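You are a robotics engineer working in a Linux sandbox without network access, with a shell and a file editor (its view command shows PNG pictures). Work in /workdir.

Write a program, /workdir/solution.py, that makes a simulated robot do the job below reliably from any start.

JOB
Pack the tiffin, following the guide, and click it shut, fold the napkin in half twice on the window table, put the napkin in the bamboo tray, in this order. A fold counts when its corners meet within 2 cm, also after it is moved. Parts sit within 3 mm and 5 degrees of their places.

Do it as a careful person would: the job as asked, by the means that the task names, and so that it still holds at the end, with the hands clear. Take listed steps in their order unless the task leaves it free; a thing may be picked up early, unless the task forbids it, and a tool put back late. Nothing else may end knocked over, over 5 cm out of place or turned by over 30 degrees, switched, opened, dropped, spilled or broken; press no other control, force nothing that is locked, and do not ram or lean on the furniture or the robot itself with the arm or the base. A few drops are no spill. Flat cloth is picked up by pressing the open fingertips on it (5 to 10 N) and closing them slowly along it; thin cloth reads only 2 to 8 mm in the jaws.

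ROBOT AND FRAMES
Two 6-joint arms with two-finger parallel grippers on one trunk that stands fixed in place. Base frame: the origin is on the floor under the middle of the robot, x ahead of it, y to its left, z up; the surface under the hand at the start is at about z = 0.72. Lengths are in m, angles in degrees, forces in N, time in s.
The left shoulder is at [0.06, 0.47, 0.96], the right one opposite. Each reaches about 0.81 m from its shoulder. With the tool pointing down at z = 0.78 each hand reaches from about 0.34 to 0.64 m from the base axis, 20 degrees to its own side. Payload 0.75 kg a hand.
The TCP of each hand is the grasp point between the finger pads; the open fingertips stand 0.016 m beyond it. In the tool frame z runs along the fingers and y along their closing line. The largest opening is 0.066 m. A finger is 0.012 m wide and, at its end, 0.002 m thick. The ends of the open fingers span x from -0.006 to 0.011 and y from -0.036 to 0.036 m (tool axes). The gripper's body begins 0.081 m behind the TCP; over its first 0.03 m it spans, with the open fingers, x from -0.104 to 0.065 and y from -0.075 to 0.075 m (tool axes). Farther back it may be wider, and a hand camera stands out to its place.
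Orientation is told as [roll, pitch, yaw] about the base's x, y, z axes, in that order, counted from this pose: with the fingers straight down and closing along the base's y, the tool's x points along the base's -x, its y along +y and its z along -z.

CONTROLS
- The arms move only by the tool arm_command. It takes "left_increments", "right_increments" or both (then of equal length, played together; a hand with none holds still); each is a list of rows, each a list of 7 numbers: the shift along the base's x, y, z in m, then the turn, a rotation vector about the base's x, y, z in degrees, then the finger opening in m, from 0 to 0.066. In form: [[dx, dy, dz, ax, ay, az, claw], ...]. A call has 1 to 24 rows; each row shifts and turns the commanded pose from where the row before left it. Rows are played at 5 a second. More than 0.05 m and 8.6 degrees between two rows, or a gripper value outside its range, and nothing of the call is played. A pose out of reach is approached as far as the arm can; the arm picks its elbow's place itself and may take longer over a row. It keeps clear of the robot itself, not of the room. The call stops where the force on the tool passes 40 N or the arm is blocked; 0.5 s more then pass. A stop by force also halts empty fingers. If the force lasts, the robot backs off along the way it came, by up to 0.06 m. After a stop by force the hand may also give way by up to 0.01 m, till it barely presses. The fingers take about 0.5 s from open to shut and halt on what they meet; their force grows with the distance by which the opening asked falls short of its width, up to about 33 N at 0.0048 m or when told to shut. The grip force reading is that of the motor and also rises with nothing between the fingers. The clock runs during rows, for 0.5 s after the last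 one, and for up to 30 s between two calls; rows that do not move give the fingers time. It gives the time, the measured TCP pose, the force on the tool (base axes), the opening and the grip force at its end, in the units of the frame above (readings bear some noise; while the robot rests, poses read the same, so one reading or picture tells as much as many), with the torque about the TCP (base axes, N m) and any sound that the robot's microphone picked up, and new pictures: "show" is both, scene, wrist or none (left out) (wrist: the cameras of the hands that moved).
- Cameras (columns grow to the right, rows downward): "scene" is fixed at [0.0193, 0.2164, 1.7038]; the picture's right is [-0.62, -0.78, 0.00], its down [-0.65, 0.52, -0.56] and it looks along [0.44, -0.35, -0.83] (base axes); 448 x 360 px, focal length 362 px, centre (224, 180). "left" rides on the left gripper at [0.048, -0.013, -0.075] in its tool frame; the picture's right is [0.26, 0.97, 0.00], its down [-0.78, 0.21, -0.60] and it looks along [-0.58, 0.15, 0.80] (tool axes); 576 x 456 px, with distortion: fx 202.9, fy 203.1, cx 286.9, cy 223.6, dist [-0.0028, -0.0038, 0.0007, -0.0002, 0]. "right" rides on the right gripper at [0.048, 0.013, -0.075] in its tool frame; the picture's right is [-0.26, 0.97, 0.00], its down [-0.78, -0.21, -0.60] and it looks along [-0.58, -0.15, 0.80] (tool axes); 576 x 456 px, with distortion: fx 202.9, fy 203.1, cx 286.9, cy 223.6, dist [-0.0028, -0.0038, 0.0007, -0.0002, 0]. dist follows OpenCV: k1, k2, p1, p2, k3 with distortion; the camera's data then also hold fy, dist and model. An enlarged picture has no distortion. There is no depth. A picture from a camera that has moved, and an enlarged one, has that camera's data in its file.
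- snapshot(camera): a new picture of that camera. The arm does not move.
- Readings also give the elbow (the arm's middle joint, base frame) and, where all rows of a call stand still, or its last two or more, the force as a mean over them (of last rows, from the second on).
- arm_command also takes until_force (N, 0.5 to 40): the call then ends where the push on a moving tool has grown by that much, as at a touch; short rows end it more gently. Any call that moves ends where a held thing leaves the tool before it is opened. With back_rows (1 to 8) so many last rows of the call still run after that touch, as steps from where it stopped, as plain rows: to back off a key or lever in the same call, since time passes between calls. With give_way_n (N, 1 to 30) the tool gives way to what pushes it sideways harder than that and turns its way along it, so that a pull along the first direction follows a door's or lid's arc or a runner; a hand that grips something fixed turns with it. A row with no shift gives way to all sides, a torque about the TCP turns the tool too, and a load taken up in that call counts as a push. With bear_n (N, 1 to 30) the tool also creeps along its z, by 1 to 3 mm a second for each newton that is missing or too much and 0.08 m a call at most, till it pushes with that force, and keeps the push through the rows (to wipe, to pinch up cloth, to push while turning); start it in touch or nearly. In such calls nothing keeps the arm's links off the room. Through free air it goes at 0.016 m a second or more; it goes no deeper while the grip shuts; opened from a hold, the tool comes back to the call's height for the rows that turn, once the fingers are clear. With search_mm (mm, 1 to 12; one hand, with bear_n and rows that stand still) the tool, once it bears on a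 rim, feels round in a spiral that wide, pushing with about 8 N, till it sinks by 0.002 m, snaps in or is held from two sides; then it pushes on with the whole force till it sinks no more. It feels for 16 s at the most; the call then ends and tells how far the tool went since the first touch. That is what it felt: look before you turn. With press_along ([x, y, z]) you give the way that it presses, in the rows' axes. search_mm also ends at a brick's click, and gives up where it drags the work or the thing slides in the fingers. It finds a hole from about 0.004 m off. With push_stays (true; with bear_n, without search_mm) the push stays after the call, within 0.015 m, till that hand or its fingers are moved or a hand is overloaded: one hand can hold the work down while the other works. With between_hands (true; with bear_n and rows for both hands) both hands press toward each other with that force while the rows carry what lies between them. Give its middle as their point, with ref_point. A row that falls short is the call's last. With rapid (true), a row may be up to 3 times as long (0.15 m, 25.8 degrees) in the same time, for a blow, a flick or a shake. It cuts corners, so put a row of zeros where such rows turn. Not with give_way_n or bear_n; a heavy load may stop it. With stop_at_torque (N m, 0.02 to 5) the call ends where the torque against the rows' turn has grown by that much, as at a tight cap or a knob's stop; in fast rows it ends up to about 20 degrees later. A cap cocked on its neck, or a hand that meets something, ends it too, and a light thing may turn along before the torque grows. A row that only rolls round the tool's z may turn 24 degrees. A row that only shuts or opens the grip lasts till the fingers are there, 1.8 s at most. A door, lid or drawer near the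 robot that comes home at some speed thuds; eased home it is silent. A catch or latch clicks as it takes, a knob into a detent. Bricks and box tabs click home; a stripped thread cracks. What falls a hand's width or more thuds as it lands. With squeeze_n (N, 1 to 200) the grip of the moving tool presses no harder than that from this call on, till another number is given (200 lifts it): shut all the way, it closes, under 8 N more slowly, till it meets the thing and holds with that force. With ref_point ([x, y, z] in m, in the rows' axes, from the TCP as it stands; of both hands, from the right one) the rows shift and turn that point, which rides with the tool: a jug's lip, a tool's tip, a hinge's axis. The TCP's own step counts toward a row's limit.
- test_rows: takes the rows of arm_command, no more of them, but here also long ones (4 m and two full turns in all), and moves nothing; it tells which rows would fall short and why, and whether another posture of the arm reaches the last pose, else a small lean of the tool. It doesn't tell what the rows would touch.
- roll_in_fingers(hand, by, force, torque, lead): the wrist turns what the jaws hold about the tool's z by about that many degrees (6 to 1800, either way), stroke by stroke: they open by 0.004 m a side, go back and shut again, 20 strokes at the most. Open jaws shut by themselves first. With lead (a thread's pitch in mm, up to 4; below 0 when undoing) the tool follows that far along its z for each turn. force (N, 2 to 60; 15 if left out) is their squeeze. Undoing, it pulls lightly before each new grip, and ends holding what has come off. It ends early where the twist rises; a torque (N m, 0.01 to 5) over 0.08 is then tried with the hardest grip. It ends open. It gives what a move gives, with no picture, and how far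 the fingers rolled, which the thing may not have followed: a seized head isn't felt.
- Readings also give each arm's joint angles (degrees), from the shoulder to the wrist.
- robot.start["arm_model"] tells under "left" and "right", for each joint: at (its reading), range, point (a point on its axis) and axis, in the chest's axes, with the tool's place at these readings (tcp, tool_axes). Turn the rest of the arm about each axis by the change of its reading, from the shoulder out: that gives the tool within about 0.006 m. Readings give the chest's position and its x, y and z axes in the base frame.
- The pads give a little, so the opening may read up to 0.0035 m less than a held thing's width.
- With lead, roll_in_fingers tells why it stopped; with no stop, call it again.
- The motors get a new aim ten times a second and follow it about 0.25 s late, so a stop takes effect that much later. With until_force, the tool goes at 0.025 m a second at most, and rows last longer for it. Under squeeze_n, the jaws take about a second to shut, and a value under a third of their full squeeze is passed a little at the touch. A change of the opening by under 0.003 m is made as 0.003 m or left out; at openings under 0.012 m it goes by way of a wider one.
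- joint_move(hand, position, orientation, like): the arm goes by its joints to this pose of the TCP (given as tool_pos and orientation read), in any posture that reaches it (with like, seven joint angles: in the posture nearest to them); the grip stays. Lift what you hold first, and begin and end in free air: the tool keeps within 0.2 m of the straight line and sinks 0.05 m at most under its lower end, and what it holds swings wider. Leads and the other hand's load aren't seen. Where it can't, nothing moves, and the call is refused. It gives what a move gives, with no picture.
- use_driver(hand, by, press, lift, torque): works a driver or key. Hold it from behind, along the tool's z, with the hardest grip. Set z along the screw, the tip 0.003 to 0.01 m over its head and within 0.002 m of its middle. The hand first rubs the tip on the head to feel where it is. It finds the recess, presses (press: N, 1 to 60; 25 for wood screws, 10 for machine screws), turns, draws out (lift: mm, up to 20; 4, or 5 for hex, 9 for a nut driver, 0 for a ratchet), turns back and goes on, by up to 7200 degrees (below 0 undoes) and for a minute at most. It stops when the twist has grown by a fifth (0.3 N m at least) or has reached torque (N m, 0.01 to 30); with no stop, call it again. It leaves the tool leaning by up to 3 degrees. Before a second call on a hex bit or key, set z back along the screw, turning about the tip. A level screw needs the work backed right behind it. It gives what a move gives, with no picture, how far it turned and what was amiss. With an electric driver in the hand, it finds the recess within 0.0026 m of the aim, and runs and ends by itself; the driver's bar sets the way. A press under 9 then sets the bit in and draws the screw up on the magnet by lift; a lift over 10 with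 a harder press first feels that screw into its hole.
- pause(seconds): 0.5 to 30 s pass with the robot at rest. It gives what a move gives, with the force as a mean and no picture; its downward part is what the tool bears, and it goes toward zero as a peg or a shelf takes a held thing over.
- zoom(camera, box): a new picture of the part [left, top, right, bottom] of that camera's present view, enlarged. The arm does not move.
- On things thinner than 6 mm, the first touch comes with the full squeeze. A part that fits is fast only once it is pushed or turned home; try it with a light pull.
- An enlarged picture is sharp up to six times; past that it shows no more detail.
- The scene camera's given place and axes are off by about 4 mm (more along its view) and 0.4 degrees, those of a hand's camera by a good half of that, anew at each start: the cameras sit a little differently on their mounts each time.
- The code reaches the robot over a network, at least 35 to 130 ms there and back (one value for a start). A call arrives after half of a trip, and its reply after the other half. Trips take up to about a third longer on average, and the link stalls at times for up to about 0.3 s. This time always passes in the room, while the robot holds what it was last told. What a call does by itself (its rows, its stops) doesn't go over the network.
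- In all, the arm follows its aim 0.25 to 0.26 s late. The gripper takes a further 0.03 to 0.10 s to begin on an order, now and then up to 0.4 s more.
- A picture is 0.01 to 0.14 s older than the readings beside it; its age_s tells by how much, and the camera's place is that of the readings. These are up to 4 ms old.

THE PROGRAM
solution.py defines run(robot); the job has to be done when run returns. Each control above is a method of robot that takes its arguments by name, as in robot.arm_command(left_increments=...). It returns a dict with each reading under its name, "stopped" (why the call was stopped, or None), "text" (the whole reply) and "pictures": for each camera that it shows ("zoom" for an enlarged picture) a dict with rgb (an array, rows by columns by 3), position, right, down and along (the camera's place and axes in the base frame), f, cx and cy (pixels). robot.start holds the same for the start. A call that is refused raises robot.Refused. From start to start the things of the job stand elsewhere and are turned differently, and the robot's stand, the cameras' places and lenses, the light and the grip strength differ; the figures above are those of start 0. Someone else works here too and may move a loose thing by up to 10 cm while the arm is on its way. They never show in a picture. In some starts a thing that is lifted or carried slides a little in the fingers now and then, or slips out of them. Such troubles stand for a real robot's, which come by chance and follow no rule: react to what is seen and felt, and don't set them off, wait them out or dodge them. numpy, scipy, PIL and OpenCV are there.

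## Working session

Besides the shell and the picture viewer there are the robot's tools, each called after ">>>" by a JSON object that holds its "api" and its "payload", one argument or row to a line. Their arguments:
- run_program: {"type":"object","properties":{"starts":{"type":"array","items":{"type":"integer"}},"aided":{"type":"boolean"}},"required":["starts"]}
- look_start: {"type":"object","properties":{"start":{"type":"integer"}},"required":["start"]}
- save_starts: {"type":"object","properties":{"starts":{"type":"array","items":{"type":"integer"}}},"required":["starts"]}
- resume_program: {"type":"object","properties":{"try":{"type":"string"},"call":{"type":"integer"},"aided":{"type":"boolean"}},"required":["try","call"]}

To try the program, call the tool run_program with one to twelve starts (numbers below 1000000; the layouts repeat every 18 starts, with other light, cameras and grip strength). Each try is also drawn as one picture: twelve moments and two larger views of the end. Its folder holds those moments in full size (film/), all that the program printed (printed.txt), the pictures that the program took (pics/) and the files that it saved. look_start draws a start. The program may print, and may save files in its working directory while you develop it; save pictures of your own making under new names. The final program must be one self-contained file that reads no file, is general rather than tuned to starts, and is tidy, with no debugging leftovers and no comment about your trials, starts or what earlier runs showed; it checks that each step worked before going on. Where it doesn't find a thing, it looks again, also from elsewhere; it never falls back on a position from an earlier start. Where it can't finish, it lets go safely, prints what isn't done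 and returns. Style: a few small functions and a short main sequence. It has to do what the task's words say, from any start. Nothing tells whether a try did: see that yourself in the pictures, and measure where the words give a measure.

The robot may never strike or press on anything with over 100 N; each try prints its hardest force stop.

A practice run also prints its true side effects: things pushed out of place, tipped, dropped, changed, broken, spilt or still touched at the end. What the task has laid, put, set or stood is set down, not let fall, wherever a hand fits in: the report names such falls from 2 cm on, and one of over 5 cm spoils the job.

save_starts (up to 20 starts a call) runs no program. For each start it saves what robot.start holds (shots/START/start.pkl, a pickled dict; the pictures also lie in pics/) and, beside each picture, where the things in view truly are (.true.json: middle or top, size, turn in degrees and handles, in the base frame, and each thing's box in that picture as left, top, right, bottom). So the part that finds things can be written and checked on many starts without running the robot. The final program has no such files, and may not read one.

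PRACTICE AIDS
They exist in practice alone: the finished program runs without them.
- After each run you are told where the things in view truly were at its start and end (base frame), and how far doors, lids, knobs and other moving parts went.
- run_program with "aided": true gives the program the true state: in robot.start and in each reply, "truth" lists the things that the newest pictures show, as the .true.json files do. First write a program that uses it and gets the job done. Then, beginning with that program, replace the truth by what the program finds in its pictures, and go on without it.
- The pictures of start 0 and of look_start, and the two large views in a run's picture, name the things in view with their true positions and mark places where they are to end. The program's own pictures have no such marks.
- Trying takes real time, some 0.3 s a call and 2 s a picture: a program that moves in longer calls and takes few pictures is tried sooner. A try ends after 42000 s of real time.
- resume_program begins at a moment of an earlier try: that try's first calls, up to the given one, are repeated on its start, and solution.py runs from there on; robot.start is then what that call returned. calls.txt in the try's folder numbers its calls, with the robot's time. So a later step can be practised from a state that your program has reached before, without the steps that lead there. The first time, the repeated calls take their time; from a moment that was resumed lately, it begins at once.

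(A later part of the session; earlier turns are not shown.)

```bash
cd /workdir && cat src/50_things.py
```

```text
# ---------------------------------------------------------------- things

def ring(radius, z=0.0, count=72):
    angles = np.linspace(0, 2 * np.pi, count, endpoint=False)
    return np.c_[radius * np.cos(angles), radius * np.sin(angles), np.full(count, z)]


TIN_RADIUS, LADDOO_RADIUS, TRAY_HALF = 0.056, 0.0185, 0.095
FLOOR, NESTING = 0.003, 0.005                  # a tin's floor over its foot; how deep it sits in the one below
ROTI = np.vstack([ring(0.0125, end, 36)[:, [2, 0, 1]] * [1, 1, 0.82] for end in (-0.033, 0.033)])
LADDOO = np.vstack([ring(LADDOO_RADIUS * np.cos(a), LADDOO_RADIUS * np.sin(a), 40) for a in np.linspace(-1.1, 1.5, 20)])
TRAY = ring(0.01, 0, 30) + np.sign(ring(0.01, 0, 30).round(9)) * (TRAY_HALF - 0.01)
WALL, SPOT = ring(TIN_RADIUS, -0.018), ring(0.005, 0, 6)

# body: points whose hull is the outline; height: of their origin over the foot; top: over the origin;
# core and radius: the plan, as half the sides of a rectangle and a margin round it;
# skin: points that show its colour; hue: red less green, and green less blue, as shares of the light.
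Shape = namedtuple("Shape", "count body height top core radius skin hue")
SHAPES = {
    "tray": Shape(1, TRAY, 0.020, 0, (0.085, 0.085), 0.01, ring(0.05, -0.016, 12), (0.06, 0.12)),
    "yellow tin": Shape(1, ring(TIN_RADIUS), 0.046, 0, (0, 0), TIN_RADIUS, WALL, (0.11, 0.18)),
    "red tin": Shape(1, ring(TIN_RADIUS), 0.046, 0, (0, 0), TIN_RADIUS, WALL, (0.34, 0)),
    "green tin": Shape(1, ring(TIN_RADIUS), 0.052, 0, (0, 0), TIN_RADIUS, WALL, (-0.21, 0.1)),
    "lid": Shape(1, ring(TIN_RADIUS), 0.009, 0.022, (0, 0), TIN_RADIUS, ring(0.035, 0.002, 12), (0.01, 0.01)),
    "roti": Shape(3, ROTI, 0.010, 0.010, (0.029, 0.008), 0.004, SPOT, (0.04, 0.085)),
    "laddoo": Shape(4, LADDOO, 0.0168, 0.014, (0, 0), LADDOO_RADIUS, SPOT, (0.12, 0.19)),
}
RESTING = np.array([0.02, 0.02, 0.0007, 0.002, 0.002, 0.5])      # how far a first guess may be off


class Thing:
    def __init__(self, kind, pos, yaw=0.0):
        self.kind, self.pos, self.rot = kind, np.array(pos, float), turn(yaw * UP)
        self.shape, self.body, self.support = SHAPES[kind], SHAPES[kind].body, 0.0
        self.small, self.tries = self.shape.count > 1, 0

    @property
    def yaw(self):
        return bearing(self.rot[:, 0])

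    def distance(self, points):
        """How far points lie outside it, or outside the column below it."""
        local = (points - self.pos) @ turn(self.yaw * UP)
        beside = np.linalg.norm(np.maximum(np.abs(local[..., :2]) - self.shape.core, 0), axis=-1) - self.shape.radius
        above = local[..., 2] - self.shape.top
        return np.where((beside > 0) & (above > 0), np.hypot(beside, above), np.maximum(beside, above))

    def points(self):
        return self.pos + self.body @ self.rot.T

    def outline(self, view, count=60):
        """Points spread evenly along its outline in a view: in its own axes, as pixels, their normals."""
        pixels = view.project(self.points())
        hull = cv2.convexHull(np.float32(pixels), returnPoints=False)[:, 0]
        hull = np.r_[hull, hull[0]]
        length = np.r_[0, np.cumsum(np.linalg.norm(np.diff(pixels[hull], axis=0), axis=1))]
        marks = (np.arange(count) + 0.5) / count * length[-1]
        own = np.transpose([np.interp(marks, length, axis) for axis in self.body[hull].T])
        pixels = view.project(self.pos + own @ self.rot.T)
        return own, pixels, normals(pixels, view.project(self.pos))

    def marks(self, view, reach):
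        """Its outline's points with a clear edge in reach; and how many are in sight at all."""
        own, pixels, outward = self.outline(view)
        seen = sample(view.free, pixels) > 0.5
        found, clear = find_edges(view.layers, pixels, outward, reach, 0.12)
        clear &= seen & (sample(view.free, found) > 0.5)
        return own[clear], found[clear], outward[clear], seen.sum()

    def fit(self, views, spread=RESTING, axes=np.eye(3), reach=0.006):
        """Move it onto the edges in these views; support tells what share of its outline they bear out."""
        pos, rot, x = self.pos, self.rot, np.zeros(6)

        def misses(x):
            self.pos, self.rot = pos + axes @ x[:3], turn(axes @ x[3:]) @ rot
            return np.concatenate([((view.project(self.pos + own @ self.rot.T) - found) * outward).sum(1)
                                   for view, (own, found, outward, _) in zip(views, marks)])

        def misfit(x):
            miss = misses(x)
            return np.r_[miss / np.sqrt(1 + (miss / softness) ** 2), 0.7 * x / spread]

        scales = [view.f / np.linalg.norm(view.pos - pos) for view in views]
        for share in (1, 0.6, 0.3, 0.15, 0.15):
            marks = [self.marks(view, max(2.5, share * reach * scale)) for view, scale in zip(views, scales)]
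            softness = max(0.8, share * reach * np.mean(scales) / 2)
            x = least_squares(misfit, x, x_scale=spread, max_nfev=8).x
        borne = np.abs(misses(x)) < max(1.0, 0.0008 * np.mean(scales))
        self.support = borne.sum() / max(25, sum(mark[3] for mark in marks))
        if self.small and borne.any():                               # one straight edge alone proves nothing
            self.support *= 1 - (unit(np.vstack([mark[0] for mark in marks])[borne] / self.body.max(0)).mean(0)[:2] ** 2).sum()
        return self

    def stain(self, views):
        """How far its colour in these views is from that of its kind."""
        colours, skin = [], self.pos + self.shape.skin
        for view in views:
            pixels, seen = view.project(skin), True
            if self.shape.skin is WALL:
                seen = (unit(view.pos - skin) * unit(WALL * [1, 1, 0])).sum(1) > 0.3
            colours.append(sample(view.rgb, pixels)[seen & (sample(view.free, pixels) > 0.5)])
        colours = np.vstack(colours)
        hues = -np.diff(colours) / (colours.sum(1, keepdims=True) + 20)
        return np.linalg.norm(np.median(hues, 0) - self.shape.hue) if len(hues) > 4 else 0.08


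def edge_field(views, plan, levels):
    """The edges that views show on a plan, as complex numbers: their strength, and twice their bearing."""
    total, weights = 0, 0.1
    for view in views:
        layers, seen = plan.lay(view, view.layers, levels)
        slope = (np.gradient(layers, axis=0) + 1j * np.gradient(layers, axis=1))
        steep = (view.pos[2] - levels) ** 2 / ((view.pos[2] - levels) ** 2 + ((plan.xy - view.pos[:2]) ** 2).sum(2))
        weight = cv2.erode(seen, disc(2)) * steep ** 2
        total, weights = total + weight * (slope ** 2).sum(2) / ((np.abs(slope) ** 2).sum(2) + 0.04 ** 2), weights + weight
    return total / weights


def candidates(kind, views, plan, floor, most):
    """Things of a kind at the places and turns where the views' edges suit its plan best."""
    shape, scores = SHAPES[kind], []
    field = edge_field(views, plan, floor + shape.height)
    yaws = np.radians({"roti": np.arange(0, 180, 10), "tray": np.arange(-45, 45, 3)}.get(kind, [0]))
    for yaw in yaws:
        local = plan.stencil(np.hypot(*shape.core) + shape.radius + 0.004, yaw)
        along, across = (np.sign(axis) * np.maximum(np.abs(axis) - half, 0) for axis, half in zip(local, shape.core))
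        band = np.abs(np.hypot(along, across) - shape.radius) < 0.0017
        twice = 2 * (np.arctan2(across, along) + yaw)
        scores.append(mean_under(field.real, band * np.cos(twice)) + mean_under(field.imag, band * np.sin(twice)))
    score, turns = np.max(scores, 0), np.argmax(scores, 0)
    peaks = np.argwhere((score == cv2.dilate(score, disc(5))) & (score > 0.15))
    peaks = sorted(map(tuple, peaks), key=lambda peak: -score[peak])[:most]
    return [Thing(kind, at(plan.xy[peak], floor[peak] + shape.height), yaws[turns[peak]]) for peak in peaks]


class Bench:
    """The board and the things on and round it, as last seen; of the stack, only its top and what lies in that."""
    HOLLOW = ("tray", "red tin", "green tin")

    def __init__(self, arm, board):
        self.arm, self.board, self.things, self.hold = arm, board, [], None

    def all(self, kind):
        return [thing for thing in self.things if thing.kind == kind]

    def contents(self, tin):
        return [thing for thing in self.things if thing.small and not tin.small and gap(thing.pos, tin.pos) < 0.05]

    def floor(self, xy, small=False):
        """The height on which a thing would stand at these points; a small one may lie in the tray or a tin."""
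        local = (xy - self.board[:2]) @ turn(self.board[2] * UP)[:2, :2]
        level = np.where((np.abs(local) < BOARD_HALF).all(-1), BOARD_Z, TABLE_Z)
        for thing in self.things:
            if small and thing.kind in self.HOLLOW:
                inside = thing.distance(np.concatenate([xy, 0 * xy[..., :1]], -1)) < -0.012
                level = np.maximum(level, inside * (thing.pos[2] - thing.shape.height + FLOOR))
        return level

    def overlap(self, thing, other):
        if thing.small and other.kind in self.HOLLOW:
            return False
        return other.distance(at(thing.pos, 0)) < min(thing.shape.radius + thing.shape.core[1], TIN_RADIUS) - 0.008

    def search(self, kind, views, centre, half, others, level=None):
        """The things of a kind that these views show near a point, apart from the others; the surest first."""
        plan, shape, found, kept = Plan(centre[:2], half, 0.002), SHAPES[kind], [], []
        floor = self.floor(plan.xy, shape.count > 1) if level is None else np.full(plan.xy.shape[:2], level)
        for thing in candidates(kind, views, plan, floor, 6 + 6 * shape.count):
            if thing.stain(views) < 0.13:
                near = [view for view in views if gap(view.pos, thing.pos) < 1.7 * (view.pos[2] - thing.pos[2])]
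                found.append((thing.fit(near or views).support - 3 * max(0, thing.stain(views) - 0.04), thing))
        DEBUG("search", kind, found)
        for merit, thing in sorted(found, key=lambda entry: -entry[0]):
            if merit > (0.45 if thing.small else 0.2) and not any(self.overlap(thing, other) for other in others + kept):
                kept.append(thing)
        return kept

    def seek(self, thing, views, half):
        """The likeliest sighting of a thing near where it was, or None."""
        others = [other for other in self.things if gap(other.pos, thing.pos) > (0 if thing.small else 0.05)]
        foot = thing.pos[2] - thing.shape.height
        found = self.search(thing.kind, views, thing.pos, half, others, foot if foot > BOARD_Z + 0.02 and not thing.small else None)
        return found[0] if found else None

    def update(self, thing, sighting):
        for food in self.contents(thing):
            food.pos = food.pos + at(sighting.pos - thing.pos, 0)
        thing.pos, thing.rot, thing.support = sighting.pos, turn(sighting.yaw * UP), sighting.support

    def confirm(self, thing, view):
        """Find a thing again in a close view, where it was or near there; tell whether it is seen."""
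        guesses = [thing.pos]
        if thing.small and thing.pos[2] < BOARD_Z + 0.03:
            levels = set(self.floor(thing.pos[:2] + ring(0.02, 0, 8)[:, :2], True))
            guesses = [view.ground(view.project(thing.pos), level + thing.shape.height) for level in levels]
        sightings = [Thing(thing.kind, pos, thing.yaw).fit([view], reach=reach) for pos in guesses for reach in (0.003, 0.008)]
        if max(sighting.support for sighting in sightings) < 0.65:
            sightings += [other for other in [self.seek(thing, [view], 0.14)] if other and other.support > 0.7]
        best = max(sightings, key=lambda sighting: sighting.support)
        DEBUG("confirm", thing, best)
        wedged = thing.kind == "roti" and thing.pos[2] > BOARD_Z + 0.03 and best.stain([view]) < 0.045   # its sides hardly show
        seen = best.support > (0.12 if wedged else 0.35)
        if seen:
            self.update(thing, best)
        return seen
```

```bash
cd /workdir && cat > src/90_main.py <<'EOF'


# ---------------------------------------------------------------- the job

def run(robot):
    left, right = Arm(robot, "left"), Arm(robot, "right")
    undone = ["pack the tiffin", "fold the napkin twice", "put the napkin in the tray"]
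    try:
        park(left)
        bench, views = take_stock(right)
        pack_tiffin(bench)
        undone.pop(0)
        calibrate_both(left, bench, views)
        box = fold_napkin(left, right, bench.board[0] - TABLE_EDGE)
        undone.pop(0)
        stow_napkin(left, bench, box)
        undone.pop(0)
    except (Trouble, robot.Refused) as trouble:
        print(f"Not done: {'; '.join(undone)} ({trouble})")
    for arm in (left, right):
        retire(arm)
EOF
cat >> src/55_survey.py <<'EOF'


def park(arm):
    """Take a hand up and out of the other's way."""
    side, arm.opening = np.sign(arm.shoulder[1]), OPEN
    if arm.tip[2] < 0.92:
        arm.move(*arm.reaching(at(arm.tip, 0.93), arm.rot))
    arm.move(*arm.reaching(np.array([0.31, 0.33 * side, 0.95]), hand_pose(0.5 * side)))


def retire(arm):
    """Let go of anything still held just over the table, and park."""
    try:
        if arm.opening < 0.005 and 0.0005 < arm.width:
            arm.robot.arm_command(**{f"{arm.side}_increments": [[0, 0, -0.02, 0, 0, 0, 0]] * 16}, until_force=12)
            arm.read(arm.robot.pause(seconds=0.5))
            arm.grip(min(arm.width + 0.015, OPEN), 3)
            lift_off([arm], 0.016)
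        park(arm)
    except (Trouble, arm.robot.Refused) as trouble:
        print(f"The {arm.side} hand is not parked ({trouble})")


# Per view: its place, the hand's turn and lean in degrees, the opening.
TABLE_VIEWS = {"right": [(0.36, 0.0, 0.9, -90, 0, 0.066), (0.36, 0.04, 0.92, 40, 0, 0.066)],
               "left": [(0.36, 0.02, 0.96, -90, 0, 0.066), (0.45, 0.06, 0.9, -120, 0, 0.04), (0.33, -0.06, 0.92, -50, 15, 0.066),
                        (0.33, 0.08, 0.95, 0, 0, 0.04), (0.38, 0.12, 0.86, 70, 0, 0.066)]}


def calibrate_both(left, bench, views):
    """Calibrate the arms together, on the board and on the napkin's checks."""
    for arm in (bench.arm, left):
        views = views + survey_board(arm, np.zeros(3), TABLE_VIEWS[arm.side])
        park(arm)
    bench.board = calibrate(views, bench.board)[0]
EOF
cat dry.py | head -60; cat cm.py; ls runs | tail -8
```

```text
"""kinematic dry run: python3 dry.py start [state.pkl]  (runs solution.py against a perfect arm, blank pictures)"""
import sys,pickle,copy,numpy as np,runpy,os,json
from scipy.spatial.transform import Rotation as Rot
G=runpy.run_path('solution.py'); Arm=G['Arm']
class Robot:
    Refused=Exception
    def __init__(s,start,state=None):
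        s.start=pickle.load(open(f'/workdir/shots/{start%18}/start.pkl','rb')); s.t=0; s.calls=0
        s.start['truth']=json.load(open(f'/workdir/shots/{start%18}/pics/000_scene.true.json'))['things']
        if state:
            st=pickle.load(open(state,'rb')); s.start['arm_model']=st['model']; s.start.pop('truth')
        s.A={k:Arm(s,k) for k in('left','right')}
        if state:
            for e in st['log']: s.A[e['side']].q=e['q']
        s.cmd={k:a.forward(a.q)[:2] for k,a in s.A.items()}; s.w={k:.066 for k in s.A}; s.start.update(s.reply())
    def reply(s):
        r=dict(stopped=None,text='',t=s.t,pictures=dict(s.start['pictures']))
        for k,a in s.A.items():
            p,R,_=a.forward(a.q); q=np.zeros(7); q[a.JOINTS]=np.degrees(a.q)
            r.update({k+'_tool_pos':p,k+'_orientation':Rot.from_matrix(R@G['DOWN_POSE']).as_euler('xyz',degrees=True),k+'_joint angles':q,k+'_width':max(s.w[k],.002),k+'_ft_force':[0,0,0],k+'_ft_torque':[0,0,0],k+'_grip_force':0})
        return r
    def arm_command(s,**o):
        s.calls+=1; n=0
        for k,a in s.A.items():
            rows=o.get(k+'_increments',[]); assert len(rows)<=24; n=max(n,len(rows))
            for row in rows:
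                assert np.linalg.norm(row[:3])<=.05 and np.linalg.norm(row[3:6])<=8.6 and 0<=row[6]<=.066,row
                p,R=s.cmd[k]; s.cmd[k]=(p+row[:3],Rot.from_rotvec(row[3:6],degrees=True).as_matrix()@R); s.w[k]=row[6]
                q=a.inverse(*s.cmd[k],a.q)
                if q is not None: a.q=a.q+np.sign(q-a.q)*np.maximum(np.abs(q-a.q)-a.FRICTION,0)
        s.t+=n*.2+.6; return s.reply()
    def snapshot(s,camera): return s.reply()
    def zoom(s,camera,box): return s.reply()
r=Robot(int(sys.argv[1]),sys.argv[2] if len(sys.argv)>2 else None); os.makedirs('/tmp/dry',exist_ok=True); os.chdir('/tmp/dry')
G['run'](r); print('dry ok',r.t,r.calls)
import sys,pickle
for r in sys.argv[1:]:
    calls=[l.split() for l in open(f'runs/{r}/calls.txt') if l[0].isdigit()]; log=pickle.load(open(f'runs/{r}/state.pkl','rb'))['log']
    snaps=[int(c[0]) for c in calls if c[-1]=='snapshot']; z=[int(c[0]) for c in calls if c[-1]=='zoom']
    if len(snaps)>len(log): snaps.remove(z[0]-1)
    print(r,' '.join('%d%s%s'%(n,l['side'][0],l['tag']) for n,l in zip(snaps[-len(log):],log) if l['tag'] not in('survey',)))
106_start19
106_start23
106_start28
107_start19
108_start18
108_start19
108_start23
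108_start28
```

```bash
cd /workdir; cat t_c.py t51.py | head -80
```

```text
W0,NECK,RAISE,INSET,REL,TOP=.062,.018,.005,.08125,'free',.2
PATH=((-.02,.18),(-.09,.155),(-.125,.12),(-.15,.07))
def second_fold(L,R,box,red):
    d=DEV; v,u=box.axes; back=box.angle+np.pi; ahead=box.angle-np.pi/2; O=box.middle
    m=lambda x:str((np.array(x)*1e3).round().astype(int).tolist()).replace(' ',''); ims=[]; B=np.array([-u,v,UP]); loc=lambda p:m((p-O)@B.T)
    def cs():
        if DRY: return np.array([O-.065*v-.05*u]*4)
        return np.array([mine(d,c) for c in corners(d)])
    def see(tag,cams='l',pr=True):
        if DRY: return print(tag,*['%s %s q%s'%(A.side[0],m(A.tip),np.degrees(A.q).round().astype(int)) for A in (L,R)])
        for c in cams:
            im=d.scene(at(cs().mean(0)+.05*v+.03*u,.75),.14)['pictures']['zoom']['rgb'] if c=='s' else d.look(L if c in 'lx' else R,tag).rgb[20:360,75:500]
            if c=='x': continue
            im=cv2.resize(im[...,::-1].clip(0,255).astype(np.uint8),(280,224)); cv2.putText(im,tag+' '+c,(3,14),0,.5,(255,0,0),2); ims.append(im)
        ims and cv2.imwrite('c.png',np.vstack([np.hstack((ims+[ims[0]*0]*5)[5*i:5*i+5]) for i in range((len(ims)+4)//5)]))
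        c=cs(); pr and print(tag,'held',loc(c[0]),m((c[3]-c[0])@B.T),'free',loc(c[1]),m((c[2]-c[1])@B.T),'L',loc(L.tip),'w %.1f %.1f'%(L.width*1e3,R.width*1e3),'MAX',round(1e3*max(np.linalg.norm(a-b) for a in c for b in c)) if tag[:3]=='end' else '')
    L.opening=R.opening=W0; line=O-INSET*u; print()
    poses=hover({R:tip_pose(line+.046*v,hand_pose(box.angle,.24,back)),L:tip_pose(line-.046*v,hand_pose(back,.33,box.angle))},box,red*u)
    poses={A:(p+(.084-INSET)*u,r) for A,(p,r) in poses.items()}
    press_on(poses); see('press','x'); hem=(cs()[3]-L.tip)@B.T
    stroke({A:np.arange(W0-.004,NECK-.001,-.004) for A in poses}); see('gather','x')
    if RAISE: lift_off(poses,RAISE); play({A:[[0]*6+[w] for w in (.01,0,0)] for A in poses}); L.opening=R.opening=0
    else: stroke({A:[0,0,0] for A in poses})
    see('shut','l')
    start=at((L.tip+R.tip)/2,TABLE_Z); holds={A:(at(A.tip-start+.002*unit(at(A.tip-start,0)),0),r) for A,(_,r) in poses.items()}
    go=lambda pts,step=.02,base=start:carry(holds,ahead,[(base-s*u+z*UP,0,0) for s,z in pts],step)
    settle(go([(0,.03)]),.003); see('up','x'); base=P(.40,.10,TABLE_Z)
    go([(-.02,.1)]); go([(0,TOP)]*3,base=base); see('hang','l')
    settle(go(PATH,.012,base),.004); see('brush','l')
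    for z,short in ((.04,.03),(.012,0)):
        goal=cs()[[1,2]].mean(0)-hem@B+(W0/2-.004+short)*(REL!='press')*u+short*(REL=='press')*u-holds[L][0]
        settle(go([(0,z)],.008,at(goal,TABLE_Z)),.002); see('over','l' if not short else 'x')
    if REL=='free':
        settle(go([(0,.006)],.008,at(goal,TABLE_Z)),.002)
        play({A:[[0]*6+[w] for w in np.linspace(.006,.05,8)] for A in poses}); L.opening=R.opening=.05
    else:
        play({A:[[0]*6+[w] for w in (*[0]*5,*np.linspace(.006,W0,12))] for A in poses},**dict(PRESS,bear_n=3)); L.opening=R.opening=W0
    see('open','l'); lift_off(poses,.016); sweep({A:[A.reaching(A.tip+.1*UP,A.rot)] for A in poses}); see('end','lr'); park(L); see('end2','s')
VAR=eval(open('/workdir/var.txt').read())
def run(robot):
    k=int(open('/workdir/k.txt').read() or 0); DRY or open('/workdir/k.txt','w').write(str(k+1)); V=VAR[int(os.environ.get('K',k))%len(VAR)]; print(V,end=' '); globals().update(V)
    global DEV
    DEV=d=Dev(robot); L,R=d.L,d.R; hook(d)
    try:
        L.move(P(.3,.3,.95)); d.calib(); b=d.board.copy(); calibL(d); napkin_steps(d,V.get('steps',(1,2)))
    except Trouble as e:
        print("TROUBLE",e)
        if DRY: print(np.degrees(R.q),R.pos,np.degrees(L.q),L.pos); raise
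    finally: d.save()
```

```bash
cd /workdir && cat t34.py | head -70; ls runs | grep -E "^08[01]"; for r in runs/080*; do echo $r; cat $r/printed.txt | cut -c1-600; ls $r; done
```

```text
CASES={4:(P(.387,.030,TABLE_Z),-149),3:(P(.385,.037,TABLE_Z),-149),12:(P(.388,.038,TABLE_Z),-148)}
VAR=[(4,1),(4,2)]
def run(robot):
    k=int(open('/workdir/k.txt').read()); DRY or open('/workdir/k.txt','w').write(str(k+1)); S,E=VAR[k%len(VAR)]; print(VAR[k%len(VAR)],end=' '); RL,LL=.4,.27
    d=Dev(robot,'/workdir/data/s67_%d.pkl'%S); L,R=d.L,d.R; m=lambda v:str((np.array(v)*1e3).round().astype(int).tolist()).replace(' ',''); globals().update(DEBUG=lambda t,*a:print(m(list(a[0].values())),end=' ') if t=='pressed' else None)
    if DRY: globals().update(stripes=lambda *a:0); Cloth.recentre=lambda s,b:b.middle; R.move(*R.reaching(P(.38,0,.94),hand_pose(1.5))); L.move(P(.33,.3,.96),hand_pose(.5))
    an=D(CASES[S][1]); box=Box(CASES[S][0],np.array([.13,.26]),an,turn(an*UP).T[:2]); (inward,across),back=box.axes,box.angle+np.pi; red=across; ims=[]; c0=None
    def meas(tag,way,k):
        if DRY: return print(tag,np.degrees([L.q,R.q]).round().astype(int).tolist())
        v=d.look(L); ims.append(cv2.resize(v.rgb[110:290,200:400,::-1].clip(0,255).astype(np.uint8),None,fx=1.3,fy=1.3))
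        c=corners(d); B=np.array([heading(way),heading(way+np.pi/2),UP])
        if k: print(tag,m((np.array([[-.5,.5,.5,-.5],[-.5,-.5,.5,.5],[.5,-.5,.5,-.5]])@c@B.T)[:,k].T),end=' '); ims.pop()
        elif c0 is not None: print(tag,m((c-c0)@across*[1,-1,-1,1]),m((c-c0)@inward),end=' ')
        else: print('p',m([(c[3]-c[0])@inward,(c[2]-c[1])@inward]),end=' ')
        if len(k)==2: print('MAX',round(1e3*max(np.linalg.norm(u-q) for u in c for q in c)),end=' ')
        return c
    R.opening=L.opening=.04 if E==1 else .046
    poses={R:R.reaching(box.middle+.03*inward,hand_pose(box.angle,RL,back),back),L:L.reaching(box.middle-(.056 if E==1 else .045)*inward,hand_pose(back,LL,box.angle),back+np.pi/2+np.pi)}
    poses=hover(poses,box,red); rot=poses[L][1]
    if E==1:
        settle({L:(poses[L][0]+.035*UP,rot)},.004); press_astride({R:poses[R]},red); c0=meas('',0,[])
        pinch_layer([R]); lift_off([R],.004); meas('R',0,[])
        settle({R:(R.pos+.013*inward,R.rot)},.002); meas('back',0,[])
        view=look(L); tip=poses[L][0]+rot@TIP; edge=(Cloth([view],tip,.05).recentre(box)-.065*inward)@inward; print('edge',m([edge+.009-tip@inward]),end=' ')
        pos=poses[L][0]+inward*(edge+.009-tip@inward)+red*((R.tip-tip)@red+.004)
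        press_on({L:(pos,rot)}); print('at',m([L.tip@inward-edge,(L.tip-R.tip)@red]),end=' '); meas('\npress',0,[])
        stroke([L],np.linspace(.04,.02,6)[1:]); meas('hump',0,[]); stroke([L],[.016,.012,0,0,0])
    else:
        press_astride(poses,red); c0=meas('',0,[])
        stroke(poses,np.linspace(.046,.033,4)[1:]); meas('hump',0,[]); z={A:A.tip for A in poses}
        lift_off(poses,.004); print('rise',m([[(A.tip-z[A])@red,(A.tip-z[A])[2]] for A in poses]),end=' '); meas('\nup',0,[])
        for ws in ((.028,.022),(.017,.013)):
            for A in poses: A.opening=ws[-1]
            play({A:[[0]*6+[w] for w in ws] for A in poses}); meas('',0,[])
        for A in poses: A.opening=0
        play({A:[[0]*7]*2 for A in poses})
    meas('clamp',0,[]); print('w',R.width,L.width,end=' ')
    half=at(L.tip-R.tip,0)*.5; ahead=box.angle+np.pi/2; start=at((L.tip+R.tip)/2,TABLE_Z)
    H={L:(half,poses[L][1]),R:(-half,poses[R][1])}; lift_off([L],.004)
    settle(carry(H,ahead,[(start+.03*UP,0)]),.003); cur=start; meas('up',0,[])
    steep=((-.14,.145),(-.12,.105),(-.1,.082),(-.04,.028),(0,.012)); E1,E2=P(.395,.005,TABLE_Z),P(.395,.08,TABLE_Z)
    try:
      for way,end,path in ((ahead,E1,steep),(ahead+np.pi,E2,steep)):
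        print('\nway',round(np.degrees(way)),end=' '); begin=end+path[0][0]*heading(way)
        carry(H,ahead,[(cur+(begin-cur)*k+path[0][1]*UP,0) for k in (0,.5,1,1,1,1)]); meas('hang',way,[2])
        settle(carry(H,ahead,[(end+w*heading(way)+z*UP,0) for w,z in path[1:]],.012),.004); meas('down',way,[0,1]); print([round(np.degrees(np.arcsin(A.rot[:,2]@heading(way)))) for A in (L,R)],end=''); cur=end
      let_go([L,R],way); meas('left',way,[0,1])
    except Trouble as e: print(e)
    if not DRY: cv2.imwrite('m.png',np.hstack(ims))
    d.save()
080_start4
081_start4
runs/080_start4
(4, 1) [1] p [0,-7] R [-3,5,8,3] [15,5,8,16] back [-2,7,11,5] [26,12,14,27] edge [12] at [10,7] 
press [-2,5,9,6] [26,14,18,26] hump [0,10,15,19] [26,10,12,14] clamp [-1,11,24,32] [25,9,2,4] w 0.0022 0.0044 up [-6,12,39,38] [41,9,-6,1] 
way -59 hang [[13,52,14]] down [[37,19,2],[18,130,-8]] MAX 158 [5, 0]
way 121 hang [[18,48,18]] down [[-26,61,-2],[-28,-155,-11]] MAX 186 [0, 0]left [[-29,60,-4],[-28,-156,-11]] MAX 187 
calls.txt
film
film.png
m.png
pics
printed.txt
solution.py
state.pkl
```

View /workdir/start0/pics/000_scene.png

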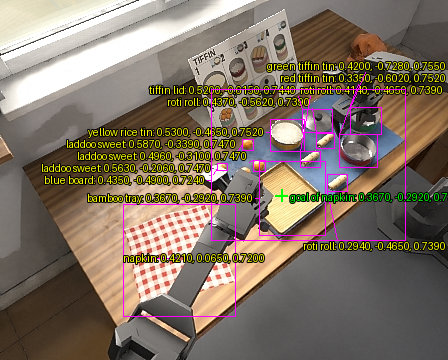

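```bash
cd /workdir && cat > an9.py <<'EOF'
import pickle,json,numpy as np,cv2
src=open('lib.py').read(); DEBUG=lambda *a:None; exec(src)
ims=[]
for s in range(0,18,2):
    st=pickle.load(open(f'shots/{s}/start.pkl','rb')); v=View(st['pictures']['scene'])
    T=json.load(open(f'shots/{s}/pics/000_scene.true.json'))['things']
    pl=Plan((.45,.2),(.4,.35),.002); rgb,seen=pl.lay(v,v.rgb,TABLE_Z); im=np.ascontiguousarray(np.uint8(rgb[::-1,::-1,::-1]))
    for y in (0,.1,.2,.3,.4): j=int((.55-y)/.002); cv2.line(im,(j,0),(j,12),(0,255,0)); cv2.line(im,(j,385),(j,400),(0,255,0))
    b=[o for o in T if o['name']=='blue board'][0]; n=[o for o in T if o['name']=='napkin']
    cv2.putText(im,'%d b%.3f,%.3f'%(s,*b['centre'][:2]),(3,30),0,.5,(255,0,0),2); ims.append(im)
    print(s,b['centre'],b['yaw'],n and n[0]['centre'],[o['name'] for o in T if 'table' in o['name']])
cv2.imwrite('v/a.png',np.vstack([np.hstack(ims[3*i:3*i+3]) for i in range(3)]))
EOF
python3 an9.py
```

```text
0 [0.435, -0.49, 0.724] -90.0 [0.421, 0.065, 0.72] ['window table']
2 [0.479, -0.441, 0.724] -91.0 [0.445, 0.134, 0.72] []
4 [0.433, -0.455, 0.724] -90.0 [0.361, 0.124, 0.72] ['window table']
6 [0.435, -0.49, 0.724] -90.0 [0.429, 0.079, 0.72] ['window table']
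8 [0.435, -0.49, 0.724] -90.0 [0.398, 0.098, 0.72] ['window table']
10 [0.44, -0.48, 0.724] -88.0 [0.437, 0.136, 0.72] ['window table']
12 [0.435, -0.49, 0.724] -90.0 [0.392, 0.161, 0.72] []
14 [0.485, -0.44, 0.724] -90.0 [0.516, 0.141, 0.72] []
16 [0.437, -0.47, 0.724] -90.0 [0.43, 0.123, 0.72] []
```

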